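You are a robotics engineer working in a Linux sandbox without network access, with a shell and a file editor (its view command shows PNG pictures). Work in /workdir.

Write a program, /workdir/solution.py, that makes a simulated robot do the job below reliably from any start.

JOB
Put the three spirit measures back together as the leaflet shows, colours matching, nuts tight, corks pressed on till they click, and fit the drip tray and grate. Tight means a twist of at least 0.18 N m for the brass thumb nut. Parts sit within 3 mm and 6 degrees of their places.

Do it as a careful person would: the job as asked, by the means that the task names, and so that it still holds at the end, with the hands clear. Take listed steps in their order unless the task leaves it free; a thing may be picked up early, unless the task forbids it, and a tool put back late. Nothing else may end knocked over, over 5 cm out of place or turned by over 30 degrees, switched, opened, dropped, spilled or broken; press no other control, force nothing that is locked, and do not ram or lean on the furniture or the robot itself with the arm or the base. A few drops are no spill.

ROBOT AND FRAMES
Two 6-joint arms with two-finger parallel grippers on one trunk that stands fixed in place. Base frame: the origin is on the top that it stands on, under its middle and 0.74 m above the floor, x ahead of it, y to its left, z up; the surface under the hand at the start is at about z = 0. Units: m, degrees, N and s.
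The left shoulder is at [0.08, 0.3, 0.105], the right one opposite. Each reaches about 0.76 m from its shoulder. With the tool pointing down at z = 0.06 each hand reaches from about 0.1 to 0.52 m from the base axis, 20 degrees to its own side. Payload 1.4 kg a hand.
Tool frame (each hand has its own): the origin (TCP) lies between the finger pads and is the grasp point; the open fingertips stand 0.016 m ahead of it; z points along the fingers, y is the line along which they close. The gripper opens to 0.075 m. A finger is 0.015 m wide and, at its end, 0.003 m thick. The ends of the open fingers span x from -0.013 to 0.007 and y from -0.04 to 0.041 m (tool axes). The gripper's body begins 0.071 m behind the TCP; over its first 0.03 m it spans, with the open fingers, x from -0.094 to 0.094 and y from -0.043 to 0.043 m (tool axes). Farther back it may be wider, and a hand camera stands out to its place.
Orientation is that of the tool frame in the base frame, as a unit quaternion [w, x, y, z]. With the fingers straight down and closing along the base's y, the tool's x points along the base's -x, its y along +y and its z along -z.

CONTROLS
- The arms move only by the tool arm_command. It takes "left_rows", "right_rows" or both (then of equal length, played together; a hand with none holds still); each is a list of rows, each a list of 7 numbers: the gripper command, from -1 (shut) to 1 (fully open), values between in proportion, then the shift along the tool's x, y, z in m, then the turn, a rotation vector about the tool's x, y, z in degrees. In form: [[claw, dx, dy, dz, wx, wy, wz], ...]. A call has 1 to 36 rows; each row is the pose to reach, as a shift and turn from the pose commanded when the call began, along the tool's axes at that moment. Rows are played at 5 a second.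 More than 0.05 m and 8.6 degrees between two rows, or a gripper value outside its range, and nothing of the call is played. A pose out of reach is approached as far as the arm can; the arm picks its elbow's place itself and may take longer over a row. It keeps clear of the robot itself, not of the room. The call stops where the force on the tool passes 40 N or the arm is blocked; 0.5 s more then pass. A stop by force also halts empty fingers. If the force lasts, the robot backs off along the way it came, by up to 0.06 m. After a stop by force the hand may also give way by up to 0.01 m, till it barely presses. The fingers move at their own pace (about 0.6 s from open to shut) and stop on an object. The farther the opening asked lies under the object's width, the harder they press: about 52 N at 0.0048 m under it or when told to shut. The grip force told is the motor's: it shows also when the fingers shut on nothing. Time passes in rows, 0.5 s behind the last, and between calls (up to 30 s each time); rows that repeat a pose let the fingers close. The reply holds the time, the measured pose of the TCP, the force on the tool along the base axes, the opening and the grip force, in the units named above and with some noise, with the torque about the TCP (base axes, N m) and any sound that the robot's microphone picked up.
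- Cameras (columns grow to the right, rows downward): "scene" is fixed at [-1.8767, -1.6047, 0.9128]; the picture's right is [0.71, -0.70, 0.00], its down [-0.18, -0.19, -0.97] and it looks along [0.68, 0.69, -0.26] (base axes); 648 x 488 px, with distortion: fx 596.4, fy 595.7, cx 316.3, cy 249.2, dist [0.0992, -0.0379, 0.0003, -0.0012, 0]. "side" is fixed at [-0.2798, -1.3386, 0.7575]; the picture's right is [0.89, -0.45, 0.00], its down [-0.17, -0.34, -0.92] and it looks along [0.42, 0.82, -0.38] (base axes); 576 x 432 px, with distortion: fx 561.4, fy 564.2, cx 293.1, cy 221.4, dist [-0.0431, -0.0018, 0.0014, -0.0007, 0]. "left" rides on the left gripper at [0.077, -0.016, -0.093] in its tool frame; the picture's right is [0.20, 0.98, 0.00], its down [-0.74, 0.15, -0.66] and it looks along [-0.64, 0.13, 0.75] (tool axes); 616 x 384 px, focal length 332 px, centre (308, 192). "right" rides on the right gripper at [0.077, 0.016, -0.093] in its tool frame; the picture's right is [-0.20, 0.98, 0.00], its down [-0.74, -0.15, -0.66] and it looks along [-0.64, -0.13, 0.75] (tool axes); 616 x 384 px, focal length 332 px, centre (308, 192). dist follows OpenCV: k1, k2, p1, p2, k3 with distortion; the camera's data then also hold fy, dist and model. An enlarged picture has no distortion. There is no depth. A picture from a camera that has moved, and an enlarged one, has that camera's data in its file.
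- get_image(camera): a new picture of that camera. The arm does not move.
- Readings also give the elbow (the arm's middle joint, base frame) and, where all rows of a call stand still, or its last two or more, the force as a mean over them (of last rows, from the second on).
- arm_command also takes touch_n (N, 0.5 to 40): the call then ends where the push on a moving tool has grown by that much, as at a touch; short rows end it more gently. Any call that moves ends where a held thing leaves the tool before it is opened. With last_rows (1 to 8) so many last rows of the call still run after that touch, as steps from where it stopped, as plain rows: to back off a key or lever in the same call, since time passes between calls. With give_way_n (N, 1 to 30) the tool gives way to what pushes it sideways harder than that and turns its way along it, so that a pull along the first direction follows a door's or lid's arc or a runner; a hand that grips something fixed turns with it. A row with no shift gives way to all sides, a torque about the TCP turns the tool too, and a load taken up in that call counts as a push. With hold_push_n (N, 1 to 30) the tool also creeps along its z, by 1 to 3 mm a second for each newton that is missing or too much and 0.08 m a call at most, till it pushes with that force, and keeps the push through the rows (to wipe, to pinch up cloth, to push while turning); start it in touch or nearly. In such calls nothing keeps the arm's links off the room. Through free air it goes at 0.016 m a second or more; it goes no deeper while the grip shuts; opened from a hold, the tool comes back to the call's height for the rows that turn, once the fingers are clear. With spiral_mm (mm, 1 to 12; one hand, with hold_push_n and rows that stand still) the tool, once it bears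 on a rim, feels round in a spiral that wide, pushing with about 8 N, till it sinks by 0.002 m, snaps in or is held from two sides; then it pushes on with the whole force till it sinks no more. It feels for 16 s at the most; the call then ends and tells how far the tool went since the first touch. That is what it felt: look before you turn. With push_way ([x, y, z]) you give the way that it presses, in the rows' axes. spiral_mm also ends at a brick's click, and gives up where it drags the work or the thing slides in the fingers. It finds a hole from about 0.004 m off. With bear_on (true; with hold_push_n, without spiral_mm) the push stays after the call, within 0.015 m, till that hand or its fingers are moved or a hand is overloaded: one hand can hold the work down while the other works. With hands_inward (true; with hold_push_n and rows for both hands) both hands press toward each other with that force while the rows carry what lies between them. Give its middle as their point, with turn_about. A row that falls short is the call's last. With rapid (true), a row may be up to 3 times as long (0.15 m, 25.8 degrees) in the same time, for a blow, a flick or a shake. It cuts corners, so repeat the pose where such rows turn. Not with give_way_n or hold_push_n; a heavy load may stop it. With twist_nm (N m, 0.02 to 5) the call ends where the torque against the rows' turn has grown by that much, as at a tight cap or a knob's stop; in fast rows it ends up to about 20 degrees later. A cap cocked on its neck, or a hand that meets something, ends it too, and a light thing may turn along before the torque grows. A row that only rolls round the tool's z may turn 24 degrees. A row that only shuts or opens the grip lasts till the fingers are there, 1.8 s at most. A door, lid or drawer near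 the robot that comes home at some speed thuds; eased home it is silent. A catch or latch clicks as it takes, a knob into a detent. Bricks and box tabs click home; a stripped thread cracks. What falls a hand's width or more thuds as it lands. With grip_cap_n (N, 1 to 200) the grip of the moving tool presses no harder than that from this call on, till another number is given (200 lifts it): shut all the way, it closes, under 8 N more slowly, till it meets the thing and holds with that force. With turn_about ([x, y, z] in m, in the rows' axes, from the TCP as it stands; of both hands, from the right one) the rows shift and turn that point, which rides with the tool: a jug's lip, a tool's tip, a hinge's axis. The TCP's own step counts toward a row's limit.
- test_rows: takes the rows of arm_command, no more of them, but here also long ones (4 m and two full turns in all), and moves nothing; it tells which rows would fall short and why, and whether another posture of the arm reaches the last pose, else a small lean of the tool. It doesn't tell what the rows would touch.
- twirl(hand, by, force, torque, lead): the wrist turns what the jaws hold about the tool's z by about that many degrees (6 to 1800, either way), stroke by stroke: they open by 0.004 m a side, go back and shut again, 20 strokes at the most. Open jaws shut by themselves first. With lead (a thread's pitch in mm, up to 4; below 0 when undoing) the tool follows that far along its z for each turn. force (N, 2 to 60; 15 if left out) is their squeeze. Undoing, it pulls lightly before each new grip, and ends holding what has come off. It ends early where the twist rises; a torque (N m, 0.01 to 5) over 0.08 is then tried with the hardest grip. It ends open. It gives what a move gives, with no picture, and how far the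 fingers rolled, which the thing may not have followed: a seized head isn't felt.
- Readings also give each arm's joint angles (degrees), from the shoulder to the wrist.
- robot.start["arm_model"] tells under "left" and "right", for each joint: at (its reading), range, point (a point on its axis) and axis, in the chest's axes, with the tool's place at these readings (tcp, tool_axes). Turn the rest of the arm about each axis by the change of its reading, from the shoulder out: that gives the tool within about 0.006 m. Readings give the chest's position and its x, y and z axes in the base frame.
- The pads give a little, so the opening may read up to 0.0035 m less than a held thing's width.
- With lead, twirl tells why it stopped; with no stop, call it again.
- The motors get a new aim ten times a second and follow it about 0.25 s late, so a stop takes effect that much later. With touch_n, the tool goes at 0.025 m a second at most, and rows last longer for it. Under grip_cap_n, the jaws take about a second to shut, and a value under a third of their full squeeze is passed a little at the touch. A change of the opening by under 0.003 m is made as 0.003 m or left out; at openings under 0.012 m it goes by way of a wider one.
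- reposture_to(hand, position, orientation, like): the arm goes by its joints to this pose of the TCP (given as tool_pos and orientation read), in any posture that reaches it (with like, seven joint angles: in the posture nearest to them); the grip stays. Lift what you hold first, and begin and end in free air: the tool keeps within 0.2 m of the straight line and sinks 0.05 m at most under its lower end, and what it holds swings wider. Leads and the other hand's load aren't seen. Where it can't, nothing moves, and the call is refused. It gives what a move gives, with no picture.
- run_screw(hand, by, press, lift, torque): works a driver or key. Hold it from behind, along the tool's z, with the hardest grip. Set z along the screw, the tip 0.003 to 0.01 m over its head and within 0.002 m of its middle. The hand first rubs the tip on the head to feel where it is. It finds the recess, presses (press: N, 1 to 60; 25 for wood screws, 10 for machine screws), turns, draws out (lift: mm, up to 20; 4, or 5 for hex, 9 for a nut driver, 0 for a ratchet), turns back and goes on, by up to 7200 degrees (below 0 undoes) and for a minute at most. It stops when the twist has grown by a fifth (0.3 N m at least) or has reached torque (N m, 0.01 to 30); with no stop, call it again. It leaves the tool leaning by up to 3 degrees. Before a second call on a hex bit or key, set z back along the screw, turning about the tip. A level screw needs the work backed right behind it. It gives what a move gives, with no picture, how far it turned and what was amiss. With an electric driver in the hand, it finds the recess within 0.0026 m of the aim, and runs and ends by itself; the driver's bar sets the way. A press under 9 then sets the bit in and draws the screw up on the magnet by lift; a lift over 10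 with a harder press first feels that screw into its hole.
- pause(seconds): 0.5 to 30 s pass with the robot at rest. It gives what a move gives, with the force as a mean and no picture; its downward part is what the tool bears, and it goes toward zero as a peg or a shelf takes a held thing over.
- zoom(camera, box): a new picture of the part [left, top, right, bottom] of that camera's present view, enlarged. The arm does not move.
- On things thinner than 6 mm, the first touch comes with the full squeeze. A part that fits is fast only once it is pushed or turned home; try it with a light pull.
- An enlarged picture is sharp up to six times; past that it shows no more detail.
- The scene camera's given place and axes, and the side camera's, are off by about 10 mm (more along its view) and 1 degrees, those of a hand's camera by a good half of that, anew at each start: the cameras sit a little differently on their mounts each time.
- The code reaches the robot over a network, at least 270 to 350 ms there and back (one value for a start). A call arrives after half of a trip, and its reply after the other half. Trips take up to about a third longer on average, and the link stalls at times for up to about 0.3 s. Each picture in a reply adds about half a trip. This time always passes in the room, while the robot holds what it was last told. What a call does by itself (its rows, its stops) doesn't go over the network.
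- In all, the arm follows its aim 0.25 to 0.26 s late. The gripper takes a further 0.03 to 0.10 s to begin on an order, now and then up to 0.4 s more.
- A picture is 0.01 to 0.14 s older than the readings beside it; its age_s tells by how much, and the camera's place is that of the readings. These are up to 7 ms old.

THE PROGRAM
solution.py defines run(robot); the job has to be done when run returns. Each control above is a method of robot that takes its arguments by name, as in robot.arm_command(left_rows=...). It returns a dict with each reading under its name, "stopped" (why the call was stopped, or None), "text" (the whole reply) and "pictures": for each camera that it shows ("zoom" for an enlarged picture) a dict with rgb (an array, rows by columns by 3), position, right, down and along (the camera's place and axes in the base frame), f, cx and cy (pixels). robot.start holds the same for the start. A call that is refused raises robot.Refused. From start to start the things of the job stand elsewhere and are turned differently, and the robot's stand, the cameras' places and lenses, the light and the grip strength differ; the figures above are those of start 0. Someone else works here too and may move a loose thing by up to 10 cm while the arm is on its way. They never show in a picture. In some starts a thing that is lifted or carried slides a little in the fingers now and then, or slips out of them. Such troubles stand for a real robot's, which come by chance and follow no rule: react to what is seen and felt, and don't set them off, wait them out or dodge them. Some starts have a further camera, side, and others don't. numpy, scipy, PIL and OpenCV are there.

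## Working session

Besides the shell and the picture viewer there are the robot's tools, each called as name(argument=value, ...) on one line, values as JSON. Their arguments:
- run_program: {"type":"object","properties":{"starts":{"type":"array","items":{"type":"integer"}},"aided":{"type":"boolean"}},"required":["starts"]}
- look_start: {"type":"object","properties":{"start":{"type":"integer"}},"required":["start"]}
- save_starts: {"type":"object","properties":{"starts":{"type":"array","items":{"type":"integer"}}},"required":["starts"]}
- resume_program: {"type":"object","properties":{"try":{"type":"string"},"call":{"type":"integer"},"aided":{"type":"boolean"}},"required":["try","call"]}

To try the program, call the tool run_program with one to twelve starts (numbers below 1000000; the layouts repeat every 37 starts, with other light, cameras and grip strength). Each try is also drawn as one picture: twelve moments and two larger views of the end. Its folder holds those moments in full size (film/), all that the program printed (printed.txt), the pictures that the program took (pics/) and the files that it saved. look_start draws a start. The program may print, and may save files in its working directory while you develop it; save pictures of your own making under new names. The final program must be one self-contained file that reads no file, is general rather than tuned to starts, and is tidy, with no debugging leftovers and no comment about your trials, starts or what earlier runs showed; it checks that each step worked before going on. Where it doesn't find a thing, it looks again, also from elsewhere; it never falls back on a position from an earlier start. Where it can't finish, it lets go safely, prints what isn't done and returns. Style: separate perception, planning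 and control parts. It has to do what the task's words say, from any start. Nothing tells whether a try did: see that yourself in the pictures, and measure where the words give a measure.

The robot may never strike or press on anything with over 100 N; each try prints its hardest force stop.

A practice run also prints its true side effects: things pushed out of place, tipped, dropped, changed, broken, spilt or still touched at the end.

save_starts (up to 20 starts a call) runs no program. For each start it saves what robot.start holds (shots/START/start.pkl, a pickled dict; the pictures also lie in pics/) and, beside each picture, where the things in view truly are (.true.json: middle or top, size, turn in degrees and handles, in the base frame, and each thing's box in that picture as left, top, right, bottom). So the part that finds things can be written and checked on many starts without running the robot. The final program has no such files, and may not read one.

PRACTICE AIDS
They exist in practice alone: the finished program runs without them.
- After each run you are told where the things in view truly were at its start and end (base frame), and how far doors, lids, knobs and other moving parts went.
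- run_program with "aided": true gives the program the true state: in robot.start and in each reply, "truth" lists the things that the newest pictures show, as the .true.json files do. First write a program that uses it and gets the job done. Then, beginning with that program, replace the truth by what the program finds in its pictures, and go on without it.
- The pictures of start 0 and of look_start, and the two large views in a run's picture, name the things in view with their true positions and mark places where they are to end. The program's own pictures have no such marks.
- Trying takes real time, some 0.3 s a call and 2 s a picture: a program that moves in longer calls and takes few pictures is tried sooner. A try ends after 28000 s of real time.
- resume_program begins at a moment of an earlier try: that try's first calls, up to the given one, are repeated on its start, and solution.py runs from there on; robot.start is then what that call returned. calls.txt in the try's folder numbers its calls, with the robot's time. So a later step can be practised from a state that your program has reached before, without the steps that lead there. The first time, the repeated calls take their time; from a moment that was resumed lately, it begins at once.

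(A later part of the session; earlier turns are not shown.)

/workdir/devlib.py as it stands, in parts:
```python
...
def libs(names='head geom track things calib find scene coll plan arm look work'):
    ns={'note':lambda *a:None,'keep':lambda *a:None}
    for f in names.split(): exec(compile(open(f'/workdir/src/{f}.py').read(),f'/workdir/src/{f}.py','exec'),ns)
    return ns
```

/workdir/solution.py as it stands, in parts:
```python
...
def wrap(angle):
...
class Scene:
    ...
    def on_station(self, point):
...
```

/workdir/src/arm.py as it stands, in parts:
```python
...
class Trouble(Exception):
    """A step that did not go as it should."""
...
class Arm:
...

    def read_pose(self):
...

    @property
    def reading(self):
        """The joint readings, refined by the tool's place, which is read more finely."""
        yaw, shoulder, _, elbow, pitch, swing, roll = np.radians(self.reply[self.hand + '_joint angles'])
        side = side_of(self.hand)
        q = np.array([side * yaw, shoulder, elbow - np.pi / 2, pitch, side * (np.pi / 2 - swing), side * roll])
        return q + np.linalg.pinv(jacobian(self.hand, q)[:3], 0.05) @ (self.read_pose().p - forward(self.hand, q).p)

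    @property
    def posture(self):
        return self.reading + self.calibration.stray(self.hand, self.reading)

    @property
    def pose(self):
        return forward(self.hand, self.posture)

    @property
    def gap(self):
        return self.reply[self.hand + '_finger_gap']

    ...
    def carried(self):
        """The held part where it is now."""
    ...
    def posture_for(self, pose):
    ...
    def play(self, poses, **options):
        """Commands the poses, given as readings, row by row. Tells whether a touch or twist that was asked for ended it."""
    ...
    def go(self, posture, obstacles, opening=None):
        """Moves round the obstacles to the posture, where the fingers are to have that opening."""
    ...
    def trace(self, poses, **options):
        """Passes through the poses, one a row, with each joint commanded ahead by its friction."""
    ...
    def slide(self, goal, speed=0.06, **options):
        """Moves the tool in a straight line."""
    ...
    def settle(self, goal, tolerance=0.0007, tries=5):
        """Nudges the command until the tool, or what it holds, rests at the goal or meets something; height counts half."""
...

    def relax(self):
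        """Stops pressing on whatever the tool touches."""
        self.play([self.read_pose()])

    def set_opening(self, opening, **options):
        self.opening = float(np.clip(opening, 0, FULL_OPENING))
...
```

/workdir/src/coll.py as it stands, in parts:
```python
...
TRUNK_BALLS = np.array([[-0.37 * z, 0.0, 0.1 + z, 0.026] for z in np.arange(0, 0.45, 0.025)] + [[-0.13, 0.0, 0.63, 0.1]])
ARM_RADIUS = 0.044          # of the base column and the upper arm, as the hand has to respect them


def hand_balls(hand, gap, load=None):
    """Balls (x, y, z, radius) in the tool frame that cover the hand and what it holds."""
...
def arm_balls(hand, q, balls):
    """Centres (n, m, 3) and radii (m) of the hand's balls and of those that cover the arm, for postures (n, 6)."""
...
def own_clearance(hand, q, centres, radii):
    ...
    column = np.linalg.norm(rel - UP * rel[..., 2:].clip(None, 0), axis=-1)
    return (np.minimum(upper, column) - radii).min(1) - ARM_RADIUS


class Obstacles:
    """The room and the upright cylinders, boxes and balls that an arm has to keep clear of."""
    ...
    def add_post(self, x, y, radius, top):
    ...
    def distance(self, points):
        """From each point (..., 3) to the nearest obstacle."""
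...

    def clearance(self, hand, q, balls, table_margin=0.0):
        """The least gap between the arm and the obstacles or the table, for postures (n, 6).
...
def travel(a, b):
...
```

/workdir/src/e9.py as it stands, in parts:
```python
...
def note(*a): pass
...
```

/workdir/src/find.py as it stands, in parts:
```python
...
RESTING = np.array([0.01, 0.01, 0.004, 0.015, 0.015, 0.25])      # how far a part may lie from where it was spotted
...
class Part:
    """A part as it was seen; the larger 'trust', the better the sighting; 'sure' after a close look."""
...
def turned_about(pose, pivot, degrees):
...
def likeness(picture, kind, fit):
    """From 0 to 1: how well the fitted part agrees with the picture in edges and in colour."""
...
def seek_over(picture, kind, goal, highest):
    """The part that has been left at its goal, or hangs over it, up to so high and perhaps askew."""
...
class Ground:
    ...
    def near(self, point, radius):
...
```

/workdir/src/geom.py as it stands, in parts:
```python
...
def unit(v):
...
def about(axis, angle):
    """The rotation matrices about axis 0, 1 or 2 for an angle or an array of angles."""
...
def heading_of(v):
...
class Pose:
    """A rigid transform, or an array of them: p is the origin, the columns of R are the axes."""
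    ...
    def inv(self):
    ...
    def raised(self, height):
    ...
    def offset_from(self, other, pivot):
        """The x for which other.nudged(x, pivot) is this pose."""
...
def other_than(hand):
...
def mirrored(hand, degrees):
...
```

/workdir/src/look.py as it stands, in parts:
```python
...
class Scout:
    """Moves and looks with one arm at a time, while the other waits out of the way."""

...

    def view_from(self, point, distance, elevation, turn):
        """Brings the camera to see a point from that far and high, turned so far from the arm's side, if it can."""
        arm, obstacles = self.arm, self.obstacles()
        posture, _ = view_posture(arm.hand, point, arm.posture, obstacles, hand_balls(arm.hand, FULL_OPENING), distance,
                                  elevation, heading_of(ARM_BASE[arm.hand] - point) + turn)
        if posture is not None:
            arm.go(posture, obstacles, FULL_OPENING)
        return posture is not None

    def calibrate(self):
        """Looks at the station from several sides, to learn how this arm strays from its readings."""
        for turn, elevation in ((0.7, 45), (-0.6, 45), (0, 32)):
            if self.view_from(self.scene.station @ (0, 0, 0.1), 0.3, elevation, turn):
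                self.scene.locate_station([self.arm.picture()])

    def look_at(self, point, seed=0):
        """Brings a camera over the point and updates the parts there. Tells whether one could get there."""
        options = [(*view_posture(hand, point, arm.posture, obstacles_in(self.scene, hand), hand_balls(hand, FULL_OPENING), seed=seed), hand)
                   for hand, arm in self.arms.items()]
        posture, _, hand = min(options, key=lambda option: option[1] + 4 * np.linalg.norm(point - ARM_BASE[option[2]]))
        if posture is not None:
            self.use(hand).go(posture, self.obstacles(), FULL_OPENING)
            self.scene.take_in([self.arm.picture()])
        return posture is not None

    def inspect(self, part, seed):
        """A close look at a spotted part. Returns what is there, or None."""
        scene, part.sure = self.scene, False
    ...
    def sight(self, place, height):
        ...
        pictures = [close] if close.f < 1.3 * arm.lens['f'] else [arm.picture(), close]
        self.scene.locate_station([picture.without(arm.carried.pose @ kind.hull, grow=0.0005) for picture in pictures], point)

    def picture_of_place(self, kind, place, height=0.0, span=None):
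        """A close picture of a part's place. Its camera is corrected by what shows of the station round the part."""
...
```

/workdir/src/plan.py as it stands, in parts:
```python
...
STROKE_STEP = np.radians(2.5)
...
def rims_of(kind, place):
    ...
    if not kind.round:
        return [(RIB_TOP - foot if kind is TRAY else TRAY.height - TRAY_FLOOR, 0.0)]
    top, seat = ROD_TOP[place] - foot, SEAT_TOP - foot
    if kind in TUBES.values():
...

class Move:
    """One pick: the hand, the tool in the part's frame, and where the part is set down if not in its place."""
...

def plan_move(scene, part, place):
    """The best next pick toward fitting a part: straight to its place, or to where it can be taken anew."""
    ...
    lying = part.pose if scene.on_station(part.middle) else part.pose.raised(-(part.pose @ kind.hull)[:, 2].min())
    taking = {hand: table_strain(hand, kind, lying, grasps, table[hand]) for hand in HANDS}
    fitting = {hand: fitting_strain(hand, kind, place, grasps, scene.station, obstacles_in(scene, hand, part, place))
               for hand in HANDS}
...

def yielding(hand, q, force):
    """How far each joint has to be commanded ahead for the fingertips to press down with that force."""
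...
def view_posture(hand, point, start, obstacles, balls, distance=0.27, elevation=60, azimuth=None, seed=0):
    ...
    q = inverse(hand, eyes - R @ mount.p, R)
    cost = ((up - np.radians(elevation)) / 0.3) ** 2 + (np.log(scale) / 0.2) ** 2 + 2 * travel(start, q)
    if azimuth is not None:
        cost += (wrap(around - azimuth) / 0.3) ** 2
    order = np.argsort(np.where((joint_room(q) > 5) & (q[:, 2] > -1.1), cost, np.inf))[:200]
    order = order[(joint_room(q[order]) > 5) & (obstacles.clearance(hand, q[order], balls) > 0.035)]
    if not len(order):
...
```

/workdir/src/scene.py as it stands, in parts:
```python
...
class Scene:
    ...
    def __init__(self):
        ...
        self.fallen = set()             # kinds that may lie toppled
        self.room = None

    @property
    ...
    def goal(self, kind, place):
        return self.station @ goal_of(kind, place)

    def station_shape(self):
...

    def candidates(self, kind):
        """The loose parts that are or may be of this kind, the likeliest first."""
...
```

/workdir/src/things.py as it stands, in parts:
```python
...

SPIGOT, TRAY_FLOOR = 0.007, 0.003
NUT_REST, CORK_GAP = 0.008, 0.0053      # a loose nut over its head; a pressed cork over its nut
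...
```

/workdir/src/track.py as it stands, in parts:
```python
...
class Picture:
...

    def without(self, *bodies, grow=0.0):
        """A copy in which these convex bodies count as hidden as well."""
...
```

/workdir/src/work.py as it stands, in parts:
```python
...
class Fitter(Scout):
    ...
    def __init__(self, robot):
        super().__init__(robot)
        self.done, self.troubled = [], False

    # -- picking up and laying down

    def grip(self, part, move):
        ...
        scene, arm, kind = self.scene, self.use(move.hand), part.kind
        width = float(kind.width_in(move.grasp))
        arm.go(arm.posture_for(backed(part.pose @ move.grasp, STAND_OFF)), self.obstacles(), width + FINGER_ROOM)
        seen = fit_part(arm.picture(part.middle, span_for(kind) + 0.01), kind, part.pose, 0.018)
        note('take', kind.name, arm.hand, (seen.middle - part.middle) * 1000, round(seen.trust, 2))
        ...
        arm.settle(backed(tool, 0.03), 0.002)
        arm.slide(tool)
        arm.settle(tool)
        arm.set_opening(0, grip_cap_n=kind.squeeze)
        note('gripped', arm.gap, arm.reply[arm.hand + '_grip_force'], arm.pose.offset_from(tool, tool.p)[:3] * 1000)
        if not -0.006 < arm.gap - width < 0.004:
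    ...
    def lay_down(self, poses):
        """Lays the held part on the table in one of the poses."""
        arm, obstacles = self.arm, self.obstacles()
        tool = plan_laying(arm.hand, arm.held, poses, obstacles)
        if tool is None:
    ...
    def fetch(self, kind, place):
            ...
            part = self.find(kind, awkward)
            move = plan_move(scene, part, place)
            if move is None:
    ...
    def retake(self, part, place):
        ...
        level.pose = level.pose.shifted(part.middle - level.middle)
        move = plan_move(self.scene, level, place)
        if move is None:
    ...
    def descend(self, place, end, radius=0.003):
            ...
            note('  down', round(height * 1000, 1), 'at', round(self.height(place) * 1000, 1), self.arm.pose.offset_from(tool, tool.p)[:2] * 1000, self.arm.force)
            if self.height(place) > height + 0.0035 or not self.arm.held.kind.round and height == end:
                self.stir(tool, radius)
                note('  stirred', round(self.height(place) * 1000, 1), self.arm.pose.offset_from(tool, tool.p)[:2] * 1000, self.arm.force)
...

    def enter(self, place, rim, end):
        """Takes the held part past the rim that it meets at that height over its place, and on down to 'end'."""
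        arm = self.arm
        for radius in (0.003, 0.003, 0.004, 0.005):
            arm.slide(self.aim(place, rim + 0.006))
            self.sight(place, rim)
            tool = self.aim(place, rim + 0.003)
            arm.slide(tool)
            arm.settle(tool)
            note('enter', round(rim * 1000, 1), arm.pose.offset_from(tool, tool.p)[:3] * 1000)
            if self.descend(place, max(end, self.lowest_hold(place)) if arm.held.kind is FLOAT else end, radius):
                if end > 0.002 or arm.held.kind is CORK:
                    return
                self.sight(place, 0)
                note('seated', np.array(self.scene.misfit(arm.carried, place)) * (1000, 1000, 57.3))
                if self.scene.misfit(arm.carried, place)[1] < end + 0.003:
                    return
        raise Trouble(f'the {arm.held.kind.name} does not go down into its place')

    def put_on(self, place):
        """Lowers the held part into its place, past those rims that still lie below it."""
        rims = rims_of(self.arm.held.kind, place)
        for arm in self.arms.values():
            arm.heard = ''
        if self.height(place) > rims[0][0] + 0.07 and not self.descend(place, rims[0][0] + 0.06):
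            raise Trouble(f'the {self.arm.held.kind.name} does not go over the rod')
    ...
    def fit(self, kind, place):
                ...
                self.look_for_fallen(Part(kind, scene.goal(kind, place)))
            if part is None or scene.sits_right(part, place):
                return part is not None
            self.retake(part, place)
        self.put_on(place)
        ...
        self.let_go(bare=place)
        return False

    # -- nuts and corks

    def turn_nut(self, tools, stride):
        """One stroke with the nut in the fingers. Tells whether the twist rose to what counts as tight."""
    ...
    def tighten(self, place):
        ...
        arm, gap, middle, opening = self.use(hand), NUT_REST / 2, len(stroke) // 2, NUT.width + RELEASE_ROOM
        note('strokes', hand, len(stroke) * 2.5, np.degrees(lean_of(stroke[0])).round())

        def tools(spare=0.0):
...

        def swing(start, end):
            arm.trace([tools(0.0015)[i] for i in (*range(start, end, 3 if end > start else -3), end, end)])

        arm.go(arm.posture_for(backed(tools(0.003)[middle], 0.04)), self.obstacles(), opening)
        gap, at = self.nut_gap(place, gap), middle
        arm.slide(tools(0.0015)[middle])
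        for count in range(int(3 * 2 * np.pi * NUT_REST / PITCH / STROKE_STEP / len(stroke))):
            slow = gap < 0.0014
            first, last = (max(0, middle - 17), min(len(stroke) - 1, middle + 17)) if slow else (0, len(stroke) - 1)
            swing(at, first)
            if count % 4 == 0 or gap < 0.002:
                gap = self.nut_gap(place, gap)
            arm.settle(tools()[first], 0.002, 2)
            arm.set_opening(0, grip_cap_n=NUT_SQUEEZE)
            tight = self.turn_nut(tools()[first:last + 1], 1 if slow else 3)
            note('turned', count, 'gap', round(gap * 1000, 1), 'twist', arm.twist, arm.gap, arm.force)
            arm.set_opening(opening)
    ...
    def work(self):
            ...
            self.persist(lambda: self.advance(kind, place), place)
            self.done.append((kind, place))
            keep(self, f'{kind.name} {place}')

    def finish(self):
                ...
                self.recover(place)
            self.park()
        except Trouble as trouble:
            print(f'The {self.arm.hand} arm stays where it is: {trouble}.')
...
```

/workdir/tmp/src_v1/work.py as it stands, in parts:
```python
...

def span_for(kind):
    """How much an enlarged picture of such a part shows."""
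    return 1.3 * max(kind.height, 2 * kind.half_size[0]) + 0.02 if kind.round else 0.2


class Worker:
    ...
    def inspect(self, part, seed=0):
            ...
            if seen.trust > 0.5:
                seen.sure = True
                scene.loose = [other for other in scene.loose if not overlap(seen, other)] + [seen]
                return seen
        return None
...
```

```bash
cd /workdir; cp -r src tmp/src_v2; cat > tmp/ed.py <<'E'
def ed(f,*pairs):
    p='/workdir/src/'+f+'.py';s=open(p).read()
    for a,b in zip(pairs[::2],pairs[1::2]):
        if '…' in a:
            h,t=a.split('…');assert s.count(h)==1,(f,h,s.count(h));i=s.index(h);j=s.index(t,i+len(h)) if t else len(s);s=s[:i]+b+s[j:]
        else:
            assert s.count(a)==1,(f,a,s.count(a));s=s.replace(a,b)
    open(p,'w').write(s)
E
cd tmp; cat > e_1.py <<'E'
from ed import ed
ed('coll',
"ARM_RADIUS = 0.044          # of the base column and the upper arm, as the hand has to respect them\n",
"ARM_RADIUS = 0.044          # of the base column and the upper arm, as the hand has to respect them\nFOLD_LIMIT = np.radians(80)     # of the elbow's angle and 0.45 of the wrist's pitch together\n",
"    return (np.minimum(upper, column) - radii).min(1) - ARM_RADIUS\n",
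"    return np.minimum((np.minimum(upper, column) - radii).min(1) - ARM_RADIUS, 0.23 * (FOLD_LIMIT - q[:, 2] - 0.45 * q[:, 3]))\n",
"    def clearance(self, hand, q, balls, table_margin=0.0):",
'''    def in_view(self, point, eyes, start):
        """How far the lines of sight from the eyes pass the obstacles by, until they are 'start' from the point."""
        shares = np.linspace(start / np.linalg.norm(eyes - point, axis=1), 0.9, 14, axis=1)
        return self.distance(point + (eyes - point)[:, None] * shares[..., None]).min(1)

    def clearance(self, hand, q, balls, table_margin=0.0):''')
ed('plan',
"def obstacles_in(scene, hand, without=None, bare=None):…    obstacles.add_post(*ARM_BASE[other]",
'''def obstacles_in(scene, hand, without=None, bare=None, beside=None):
    """All that is in an arm's way, but for one loose part and for what is at one place.

    The other arm counts as parked, unless it is given."""
    obstacles, station, other = Obstacles(scene.room), scene.station, other_than(hand)
    posture, balls = (beside.posture, beside.balls) if beside else (mirrored(other, PARKED), hand_balls(other, FULL_OPENING))
    centres, radii = arm_balls(other, posture[None], balls[(balls[:, 3] > 0.02) | (np.arange(len(balls)) % 3 == 0)])
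    obstacles.balls = np.vstack([obstacles.balls, np.c_[centres[0], radii + 0.02]])
''',
"        return [(RIB_TOP - foot if kind is TRAY else TRAY.height - TRAY_FLOOR, 0.0)]\n",
"        wall = TRAY.height - TRAY_FLOOR\n        return [(RIB_TOP - foot, 0.0)] if kind is TRAY else [(wall, wall - 0.005), (wall - GRATE_LEGS, 0.0)]\n",
"class Move:",
'''def staleness(tools, tried):
    """For an array of tool poses, a cost for being like those that have been tried."""
    return sum(1.5 * np.exp(-(np.linalg.norm(tools.p - tool.p, axis=-1) / 0.04) ** 2 - (3 - (tools.R * tool.R).sum((-2, -1))) / 0.15)
               for tool in tried)


class Move:''',
"def plan_move(scene, part, place):","def plan_move(scene, part, place, tried):",
"    taking = {hand: table_strain(hand, kind, lying, grasps, table[hand]) for hand in HANDS}\n",
"    taking = {hand: table_strain(hand, kind, lying, grasps, table[hand]) + staleness(tools_for(kind, lying, grasps), tried[hand])\n              for hand in HANDS}\n",
"def yielding(hand, q, force):",
'''def clear_view_in(scene, place, hand, stroke):
    """The step of a stroke, near its middle, from which no other measure hides the nut."""
    goal = scene.goal(NUT, place)
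    eyes = (goal @ stroke @ nominal_mount(hand)).p
    free = obstacles_in(scene, hand, bare=place).in_view(goal @ NUT.middle, eyes, 0.04).clip(None, 0.025)
    return int(np.argmax(free - 0.0001 * np.abs(np.arange(len(stroke)) - len(stroke) // 2)))


def yielding(hand, q, force):''',
"def view_posture(hand, point, start, obstacles, balls, distance=0.27, elevation=60, azimuth=None, seed=0):…    random, count",
'''def view_posture(hand, point, start, obstacles, distance=0.27, elevation=60, azimuth=None, across=np.zeros(3), seed=0):
    """A posture from which the camera has the point in free view, just clear of the fingertips, and its cost.

    It prefers to look from the given azimuth, and across the given direction."""
''',
"+ 2 * travel(start, q)\n","+ 2 * travel(start, q)\n    cost += 8 * (unit(eyes - point) @ across) ** 2\n",
"obstacles.clearance(hand, q[order], balls) > 0.035","obstacles.clearance(hand, q[order], hand_balls(hand, FULL_OPENING)) > 0.035",
"    rays = point + unit(eyes[order] - point)…    return q[order[cost",
"    cost = cost[order] + 6 * (1 - obstacles.in_view(point, eyes[order], 0.06) / 0.025).clip(0, 1.5)\n")
ed('things',"SPIGOT, TRAY_FLOOR = 0.007, 0.003","SPIGOT, TRAY_FLOOR, GRATE_LEGS = 0.007, 0.003, 0.01")
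ed('track',
"    def without(self, *bodies, grow=0.0):",
'''    def block_balls(self, centres, radii, within):
        """Marks those of the balls as hidden that are nearer than 'within'."""
        for centre, radius in zip(self.camera.inv() @ centres, radii):
            if 0.02 < centre[2] and np.linalg.norm(centre) < within:
                pixel = self.centre + self.f * centre[:2] / centre[2]
                cv2.circle(self.blocked, pixel.round().astype(int).tolist(), int(self.f * (radius + 0.001) / centre[2]), 1, -1)

    def without(self, *bodies, grow=0.0):''')
ed('find',
"def fit_part(picture, kind, pose, reach, spread=RESTING, turns=(0,)):…def identify",
'''def fit_part(picture, kind, pose, reach, spread=RESTING, turns=(0,), others=()):
    """The part near that pose; it is sought in one picture and then fitted to the others as well."""
    middle = pose @ kind.middle
    fit = fit_shape([picture, *others], kind.shape, pose, spread, middle, reach, turned_about(pose, middle, turns), 0.0012)
    return Part(kind, fit.pose, likeness(picture, kind, fit))


''')
ed('scene',
"        self.room = None\n","        self.tray_offset = Pose()\n        self.room = None\n",
"        return self.station @ goal_of(kind, place)\n","        return self.station @ goal_of(kind, place) @ (self.tray_offset if kind is GRATE else Pose())\n",
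"    def candidates(self, kind):",
'''    def confirm(self, part):
        """Takes in a part that was seen from near. With all tubes known, other sightings of tubes were false."""
        part.sure = True
        self.loose = [other for other in self.loose if not overlap(part, other)] + [part]
        if not self.missing(TUBES.values()):
            self.loose = [other for other in self.loose if other.sure or other.kind not in TUBES.values()]

    def candidates(self, kind):''',
"    def misfit(self, part, place):…",
'''    def offset(self, part, place):
        """A part's pose in the frame of its place; of its symmetries, the least turned."""
        poses = self.goal(part.kind, place).inv() @ part.pose @ part.kind.symmetries
        return poses[np.trace(poses.R, axis1=1, axis2=2).argmax()]

    def misfit(self, part, place):
        """How far a part is from its place: sideways and in height (m), and how much it is tilted (radians)."""
        offset, points = self.offset(part, place), part.kind.middle[None] if part.kind.round else part.kind.hull[::2]
        miss = offset @ points - points
        return np.linalg.norm(miss[:, :2], axis=1).max(), miss[:, 2].max(), np.arccos(offset.R[2, 2].clip(-1, 1))

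    def sits_right(self, part, place):
        """Whether a part is in its place; a nut or a cork may still have to be driven home."""
        aside, over, tilt = self.misfit(part, place)
        spare = 0.009 if part.kind in (NUT, CORK) else 0.0
        return aside < 0.0032 and -0.004 < over < 0.003 + spare and tilt < np.radians(9 if spare else 6)

    def accept(self, part, place):
        """Notes where the tray has come to sit, for that is where the grate has to go."""
        if part.kind is TRAY:
            offset = self.offset(part, place)
            self.tray_offset = Pose(offset.p.clip(-0.0013, 0.0013) * (1, 1, 0), about(2, heading_of(offset.R[:, 0])))
''')
ed('arm',
"    def relax(self):…    def set_opening",
'''    def relax(self):
        """Stops pressing on whatever the tool touches."""
        self.play([self.read_pose().raised(0.0004)])

''',
"    @property\n    def gap(self):",
'''    @property
    def parked(self):
        return travel(self.posture, mirrored(self.hand, PARKED)) < 0.03

    @property
    def eye(self):
        return self.calibration.camera(self.hand, self.reading).p

    @property
    def gap(self):''')
ed('look',
'''    """Moves and looks with one arm at a time, while the other waits out of the way."""''',
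'''    """Moves and looks with one arm at a time, while the other waits out of the way or watches."""''',
"    def obstacles(self, **exceptions):…    def retreat(",
'''    @property
    def other(self):
        return self.arms[other_than(self.arm.hand)]

    def obstacles(self, arm=None, **exceptions):
        hand = (arm or self.arm).hand
        return obstacles_in(self.scene, hand, beside=self.arms[other_than(hand)], **exceptions)

    def park(self, arm):
        if not arm.parked:
            arm.go(mirrored(arm.hand, PARKED), self.obstacles(arm))

    def use(self, hand):
        """Puts that arm to work, with the other out of the way."""
        self.park(self.arms[other_than(hand)])
        self.arm = self.arms[hand]
        return self.arm

''',
"    def view_from(self, point, distance, elevation, turn):…    def calibrate",
'''    def view_from(self, point, distance, elevation, turn):
        """Brings the camera to see a point from that far and high, turned so far from the arm's side, if it can."""
        arm, obstacles = self.arm, self.obstacles()
        posture, _ = view_posture(arm.hand, point, arm.posture, obstacles, distance, elevation,
                                  heading_of(ARM_BASE[arm.hand] - point) + turn)
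        if posture is not None:
            arm.go(posture, obstacles, FULL_OPENING)
        return posture is not None

    def watch(self, point, elevation):
        """Brings the other hand's camera to see a point across the working hand's line of sight, if it can."""
        watcher, obstacles = self.other, self.obstacles(self.other)
        if watcher.parked:
            posture, cost = view_posture(watcher.hand, point, watcher.posture, obstacles, 0.28, elevation, across=unit(self.arm.eye - point))
            note('watch', round(cost, 1))
            if posture is not None:
                watcher.go(posture, obstacles, FULL_OPENING)
                self.scene.locate_station([self.side_picture(point)], point)

    def side_picture(self, point, span=None):
        """The watching hand's picture, with the working arm marked where it hides the point or what is before it."""
        arm, picture = self.arm, self.other.picture(span and point, span)
        centres, radii = arm_balls(arm.hand, arm.posture[None], hand_balls(arm.hand, arm.gap))
        picture.block_balls(centres[0], radii, np.linalg.norm(point - picture.camera.p) + (span or 1) ** 2 * 2)
        return picture

''',
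"obstacles_in(self.scene, hand), hand_balls(hand, FULL_OPENING), seed=seed), hand)","obstacles_in(self.scene, hand), seed=seed), hand)",
"                seen.sure = True\n                scene.loose = [other for other in scene.loose if not overlap(seen, other)] + [seen]\n","                scene.confirm(seen)\n",
"    def picture_of_place(self…    def nut_gap",
'''        if not self.other.parked:
            self.see_from_aside(close, point)

    def see_from_aside(self, close, point):
        """Measures the held part with both cameras: the watching one tells how far it is from the other."""
        arm, part = self.arm, self.arm.carried
        side = self.side_picture(part.middle, span_for(part.kind) + 0.04)
        located = self.scene.locate_station([side.without(part.pose @ part.kind.hull, grow=0.002)], point)
        self.scene.correct([side, close])
        part, sight, spread = arm.carried, unit(part.middle - arm.eye), np.diag([0.0015] * 3 + [0.03] * 3) ** 2
        spread[:3, :3] += 0.006 ** 2 * np.outer(sight, sight)
        seen = fit_part(side, part.kind, part.pose, 0.012, spread, (0,) if part.kind.round else (0, -1.5, 1.5), [close])
        x = seen.pose.offset_from(part.pose, part.middle); note('  aside', x[:3] * 1000, np.degrees(x[3:]), round(seen.trust, 2), located)
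        if located and seen.trust > 0.4:
            arm.held = Part(part.kind, arm.pose.inv() @ seen.pose)

    def picture_of_place(self, kind, place, height=0.0, span=None, aside=False):
        """A close picture of a part's place. Its camera is corrected by what shows of the station round the part."""
        scene, goal = self.scene, self.scene.goal(kind, place)
        picture = (self.side_picture if aside else self.arm.picture)(goal.raised(height) @ kind.middle, span or span_for(kind) + 0.04)
        scene.locate_station([picture.without(np.vstack([goal @ kind.hull, goal.raised(height) @ kind.hull]), grow=0.002)], goal.p)
        scene.correct([picture])
        return picture

    def looks_at(self, kind, place):
        """Yields the part that was left at its place, as it shows from where the hands are and then from elsewhere."""
        scene, height, highest = self.scene, NUT_REST * (kind is NUT), rims_of(kind, place)[0][0] + 0.012
        pictures = [self.picture_of_place(kind, place, height, aside=aside) for aside in (True, False)[int(self.other.parked):]]
        if kind.round or len(pictures) > 1:
            yield fit_part(pictures[0], kind, scene.goal(kind, place).raised(height), 0.012, SEATED, others=pictures[1:])
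        for hand, turn in itertools.product((self.arm.hand, self.other.hand), (0.6, -0.6)):
            self.use(hand)
            if self.view_from(scene.goal(kind, place).raised(highest / 2) @ kind.middle, 0.2, 35 if kind.round else 55, turn):
                picture = self.picture_of_place(kind, place, highest / 2, span_for(kind) + 0.04 + highest)
                part = seek_over(picture, kind, scene.goal(kind, place), highest)
                yield part if kind.round else fit_part(picture, kind, part.pose, 0.003, 2 * SEATED, others=pictures)
                pictures.append(picture)

    def examine(self, kind, place):
        """The part that was left at its place, as it sits there, or None. It takes two clear looks to find fault."""
        scene, seen = self.scene, []
        for look, part in enumerate(self.looks_at(kind, place)):
            note('check', kind.name, place, np.array(scene.misfit(part, place)) * (1000, 1000, 57.3), scene.offset(part, place).p * 1000, round(part.trust, 2))
            if part.trust > 0.5 and scene.sits_right(part, place):
                return part
            seen.append(part)
            if look > 0 and sum(part.trust > 0.55 for part in seen) > 1:
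                break
        return max((part for part in seen if part.trust > 0.4), key=lambda part: part.trust, default=None)

''',
"], point)\n\n        if not self.other.parked:","], point)\n        if not self.other.parked:",
"\n\n\ndef span_for","\nSEATED = np.array([0.002, 0.002, 0.01, 0.04, 0.04, 0.05])      # and from the place where it was left\n\n\ndef span_for")
ed('work',
"        self.done, self.troubled = [], False\n","        self.done, self.troubled = [], False\n        self.tried = {hand: [] for hand in HANDS}       # the grips of the present step\n",
"        width = float(kind.width_in(move.grasp))\n","        width = float(kind.width_in(move.grasp))\n        self.tried[arm.hand].append(part.pose @ move.grasp)\n",
"        arm.slide(tool)\n        arm.settle(tool)\n        arm.set_opening(0, grip_cap_n=kind.squeeze)\n",
"        arm.slide(tool.raised(0.004))\n        arm.settle(tool.raised(0.004), 0.001, 3)\n        arm.slide(tool, 0.02)\n        arm.relax()\n        arm.set_opening(0, grip_cap_n=kind.squeeze)\n",
"        arm, obstacles = self.arm, self.obstacles()\n        tool = plan_laying","        arm = self.use(self.arm.hand)\n        obstacles = self.obstacles()\n        tool = plan_laying",
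"move = plan_move(scene, part, place)","move = plan_move(scene, part, place, self.tried)",
"move = plan_move(self.scene, level, place)","move = plan_move(self.scene, level, place, self.tried)",
"            if self.height(place) > height + 0.0035 or not self.arm.held.kind.round and height == end:\n","            if self.height(place) > height + 0.0035:\n",
"    def enter(self, place, rim, end):…    def put_on",
'''    def enter(self, place, rim, end):
        """Takes the held part past the rim that it meets at that height over its place, and on down to 'end'.

        The other hand watches the long parts, and the round ones if they keep catching."""
        arm, kind = self.arm, self.arm.held.kind
        for attempt, radius in enumerate((0.003, 0.003, 0.003, 0.004, 0.005)):
            arm.slide(self.aim(place, rim + 0.006))
            if attempt > 1 or not kind.round:
                self.watch(arm.carried.middle, 35 if kind.round else 60)
            self.sight(place, rim)
            tool = self.aim(place, rim + 0.003)
            arm.slide(tool)
            arm.settle(tool)
            note('enter', round(rim * 1000, 1), arm.pose.offset_from(tool, tool.p)[:3] * 1000, np.degrees(arm.pose.offset_from(tool, tool.p)[3:]))
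            if self.descend(place, max(end, self.lowest_hold(place)) if kind is FLOAT else end, radius):
                if end > 0.002 or kind is CORK:
                    return
                self.sight(place, 0)
                aside, over, tilt = self.scene.misfit(arm.carried, place)
                note('seated', np.array([aside, over, tilt]) * (1000, 1000, 57.3), self.scene.offset(arm.carried, place).p * 1000)
                if over < end + 0.003 or not kind.round and aside < 0.0015:
                    return
        raise Trouble(f'the {kind.name} does not go down into its place')

''',
"            if part is None or scene.sits_right(part, place):\n                return part is not None\n",
"                return False\n            if scene.sits_right(part, place):\n                scene.accept(part, place)\n                return True\n",
"        def swing(start, end):…            arm.settle(tools()[first]",
'''        def swing(start, end):
            if start != end:
                arm.trace([tools(0.0015)[i] for i in (*range(start, end, 3 if end > start else -3), end, end)])
            return end

        arm.go(arm.posture_for(backed(tools(0.003)[view], 0.04)), self.obstacles(), opening)
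        gap, at = self.nut_gap(place, gap), view
        arm.slide(tools(0.0015)[view])
        for count in range(int(3 * 2 * np.pi * NUT_REST / PITCH / STROKE_STEP / len(stroke))):
            if count % 4 == 1 or gap < 0.002:
                at = swing(at, view)
                gap = self.nut_gap(place, gap)
            slow = gap < 0.001
            first, last = (max(0, middle - 17), min(len(stroke) - 1, middle + 17)) if slow else (0, len(stroke) - 1)
            swing(at, first)
''',
"        note('strokes', hand, len(stroke) * 2.5, np.degrees(lean_of(stroke[0])).round())\n",
"        view = clear_view_in(self.scene, place, hand, stroke)\n        note('strokes', hand, len(stroke) * 2.5, np.degrees(lean_of(stroke[0])).round(), view, middle)\n",
"            if tight or count == 0:…        raise Trouble(f'the nut on",
'''            if tight:
                at = swing(at, view)
                gap = self.nut_gap(place, gap)
                if gap < 0.001:
                    self.retreat(bare=place)
                    return
''',
"            self.done.append((kind, place))\n","            self.done.append((kind, place))\n            self.tried = {hand: [] for hand in HANDS}\n",
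"            self.park()\n","            self.park(self.other)\n            self.park(self.arm)\n")
E
python3 e_1.py; cd ..; sed -i 's/slow = gap < 0.001$/slow = gap < 0.0012/' src/work.py; cat tmp/dry.py | head -60; cat tmp/a.py
```

```text
"control flow on a kinematic stand-in with perception stubbed out"
import sc,time,traceback
from sc import *
G=Fitter.fit.__globals__
class Fake:
    class Refused(Exception): pass
    def __init__(s):
        s.start=pickle.load(open('/workdir/shots/0/start.pkl','rb'))
        s.o={k:v for k,v in s.start.items() if k!='pictures'};s.o['text']='';s.o['stopped']=None;s.t=0;s.pics=0;s.T={};s.calls=0
        for h in HANDS: s.put(h,forward(h,mirrored(h,PARKED)))
        s.start=dict(s.o,pictures=s.start['pictures'])
    def put(s,h,T):
        s.T[h]=T;s.o[h+'_tool_pos']=T.p;s.o[h+'_orientation']=Rotation.from_matrix(T.R).as_quat(scalar_first=True)
        q=np.degrees(inverse(h,T.p,T.R));k=side_of(h);s.o[h+'_joint angles']=[k*q[0],q[1],0,q[2]+90,q[3],90-k*q[4],k*q[5]]
    def arm_command(s,**k):
        s.calls+=1
        for h in HANDS:
            if h+'_rows' in k:
                r=np.array(k[h+'_rows']);assert np.isfinite(r).all() and len(r)<=36
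                P=[Pose()]+[Pose(x[1:4],turn_by(np.radians(x[4:]))) for x in r]
                for a,b in zip(P,P[1:]):
                    x=b.offset_from(a,a.p);assert np.linalg.norm(x[:3])<.05 and np.degrees(np.linalg.norm(x[3:]))<8.6,x
                s.put(h,s.T[h]@P[-1]);n=len(r);s.o[h+'_finger_gap']=(r[-1,0]+1)*.0375 or s.width
                s.o[h+'_wrist_torque']=[0,0,.5*(s.gap<.0003)]
        s.t+=n*.2+.8;return dict(s.o,pictures={},heard='snap')
    def get_image(s,camera): s.pics+=1;return dict(text='',pictures={camera:s.start['pictures'][camera]})
    def zoom(s,camera,box): s.pics+=1;return dict(text='',pictures={'zoom':s.start['pictures'][camera]})
G['dead_band']=lambda h,q:np.zeros(6)
G['fit_part']=lambda p,k,pose,*a,**kw:Part(k,pose,.8)
G['identify']=lambda p,part,kinds:Part(part.kind,part.pose,.8)
G['fit_shape']=lambda ps,sh,g,*a,**k:Fit(g,g.p,np.eye(6),.8,500)
G['likeness']=lambda *a:.8
Scene.locate_station=lambda *a:True;Scene.take_in=lambda *a:None;Room.take_in=lambda *a:None
_g=Fitter.grip
def grip(w,part,move): F.width=float(part.kind.width_in(move.grasp));_g(w,part,move)
Fitter.grip=grip
_n=Fitter.nut_gap
def ng(w,place,guess): F.gap=_n(w,place,guess);F.width=.025;return F.gap
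Fitter.nut_gap=ng
_p=Fitter.put_on
def po(w,place):
    _p(w,place)
_l=Fitter.let_go
def lg(w,**k):
    _l(w,**k)
    for a in w.arms.values(): a.heard=''
Fitter.let_go=lg
G['note']=lambda *a:print('  ',len(W.done),*a) if a[0]=='TROUBLE' or os.environ.get('V') else None
for run,S,_ in scenes():
    if sys.argv[1:] and run[-2:] not in sys.argv[1:]: continue
    F=Fake();F.gap=1;F.width=0;W=Fitter(F);W.scene=S;t0=time.time()
    for a in W.arms.values(): a.calibration=S.calibration
    for kind,place in STEPS:
        if not any(p.kind is kind for p in S.loose): S.fitted.append((kind,place));W.done.append(0);continue
        try: W.persist(lambda:W.advance(kind,place),place)
        except Trouble as e: print('gave up',kind.name,place,e);W.arm.held=None;W.troubled=False
        W.done.append(0);F.gap=1
    W.finish();print(run,'t',round(F.t),'calls',F.calls,'pics',F.pics,'cpu',round(time.time()-t0))
from sc import *
import time
only=sys.argv[1:]
for run,S,W in scenes():
    out=[];t0=time.time()
    for kind,c in [(k,c) for k in (RING,FLOAT,TUBES,HEADS,NUT,CORK) for c in COLOURS]+[(TRAY,'front'),(GRATE,'front')]:
        kind=kind[c] if isinstance(kind,dict) else kind
        ps=sorted([p for p in S.loose if p.kind is kind],key=lambda p:np.linalg.norm(p.middle-S.station.p))
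        if ps:
            if not only or kind.name.split()[-1] in only:
                m=plan_move(S,ps[0],c)
                out.append(kind.name.split()[-1]+(':NONE%s'%ps[0].middle[:2].round(2) if m is None else ':%s%.1f/%d%s'%(m.hand[0],m.cost,round(np.degrees(lean_of(m.grasp))),'R' if m.relay else '')))
            S.loose.remove(ps[0])
        S.fitted.append((kind,c))
    print(run,S.calibration.state[:3].round(2),'%.0fs'%(time.time()-t0),' '.join(out))
```

```bash
cd /workdir/tmp; cat > e_2.py <<'E'
from ed import ed
ed('look',"+ (span or 1) ** 2 * 2)","+ (span / 4 if span else np.inf))")
ed('plan',"wall - 0.005","wall - 0.007")
E
python3 e_2.py; sed -i 's/plan_move(S,ps\[0\],c)/plan_move(S,ps[0],c,{h:[] for h in HANDS})/' a.py; cat > q7.py <<'E'
from rp import *
W=state('023_start42',100);S=W.scene;S.tray_offset=Pose();S.fitted.append((RING,'green'));print(S.station.p)
part=Part(RING,S.goal(RING,'green').raised(.002))
for hand in HANDS:
    ob=obstacles_in(S,hand,part,'green');L=np.degrees(lean_of(RING.grasps)).round()
    c=table_strain(hand,RING,part.pose,RING.grasps,ob).min(0);f=fitting_strain(hand,RING,'green',RING.grasps,S.station,ob).min(0)
    print(hand,[(int(l),round(float(a),1),round(float(b),1)) for l,a,b in zip(L,c,f) if min(a,b)<12])
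E
python3 q7.py; python3 dry.py t0 38 2>&1 | tail
```

```text
[0.3521 0.1476 0.    ]
left [(-55, 6.5, 1.8), (-50, 2.7, 1.1), (-45, 2.7, 1.1), (-40, 2.8, 1.2), (-35, 2.9, 1.2), (-30, 3.1, 1.3), (-25, 3.4, 1.4), (-20, 3.9, 1.6), (-15, 4.6, 1.9), (-10, 5.7, 2.6), (50, 1.6, 0.9), (55, 1.6, 0.8), (60, 1.6, 0.8), (65, 1.6, 0.8), (70, 1.7, 0.8), (75, 1.9, 1.0)]
right [(-60, 185.4, 5.2), (-55, 5.9, 2.2), (-50, 3.7, 8.4), (-45, 5.5, 58.1), (-40, 5.1, 10.5), (-35, 5.1, 6.4), (-30, 5.5, inf), (50, 1.6, 0.9), (55, 1.6, 0.7), (60, 1.6, 0.7), (65, 1.6, 0.7), (70, 1.6, 0.8), (75, 1.7, 0.8)]
_start0 t 1343 calls 648 pics 204 cpu 37
start38 t 1268 calls 627 pics 202 cpu 23
```

```bash
cd /workdir/tmp; cat > e_3.py <<'E'
from ed import ed
ed('plan',"    best = np.radians({RING…\n\n\nclass"[:0]+"    best = np.radians({RING: -25, CORK: 75, TRAY: 0, GRATE: 0}.get(kind, 25))\n    return 0.6 * (1 - np.exp(-(wrap(lean_of(kind.grasps) - best) / 0.4) ** 2))\n",
"    best, weight = {RING: (-25, 2), CORK: (75, 1), TRAY: (0, 1), GRATE: (0, 1)}.get(kind, (25, 1))\n    return 0.6 * weight ** 2 * (1 - np.exp(-(wrap(lean_of(kind.grasps) - np.radians(best)) / (0.4 * weight)) ** 2))\n",
"    lying = part.pose if scene.on_station(part.middle) else part.pose.raised(-(part.pose @ kind.hull)[:, 2].min())\n",
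"    lying = part.pose.raised(0.003 if scene.on_station(part.middle) else -(part.pose @ kind.hull)[:, 2].min())\n")
E
python3 e_3.py; cd ..; cat > build.sh <<'E'
#!/bin/sh
# usage: build.sh [RESUME python tuple] [STOP_AFTER python string] [extra python line]   (dev build with logging)
cd /workdir/src; for f in head geom track things calib find scene coll plan arm look work log; do cat $f.py; done > ../solution.py
echo "RESUME=${1:-None};STOP_AFTER=${2:-None}" >> ../solution.py
echo "$3" >> ../solution.py
cd ..; python3 -c "import solution"; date
E
./build.sh None None "STEPS[:]=STEPS[:1]+STEPS[-2:]"
```

```text
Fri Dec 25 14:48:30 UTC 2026
```

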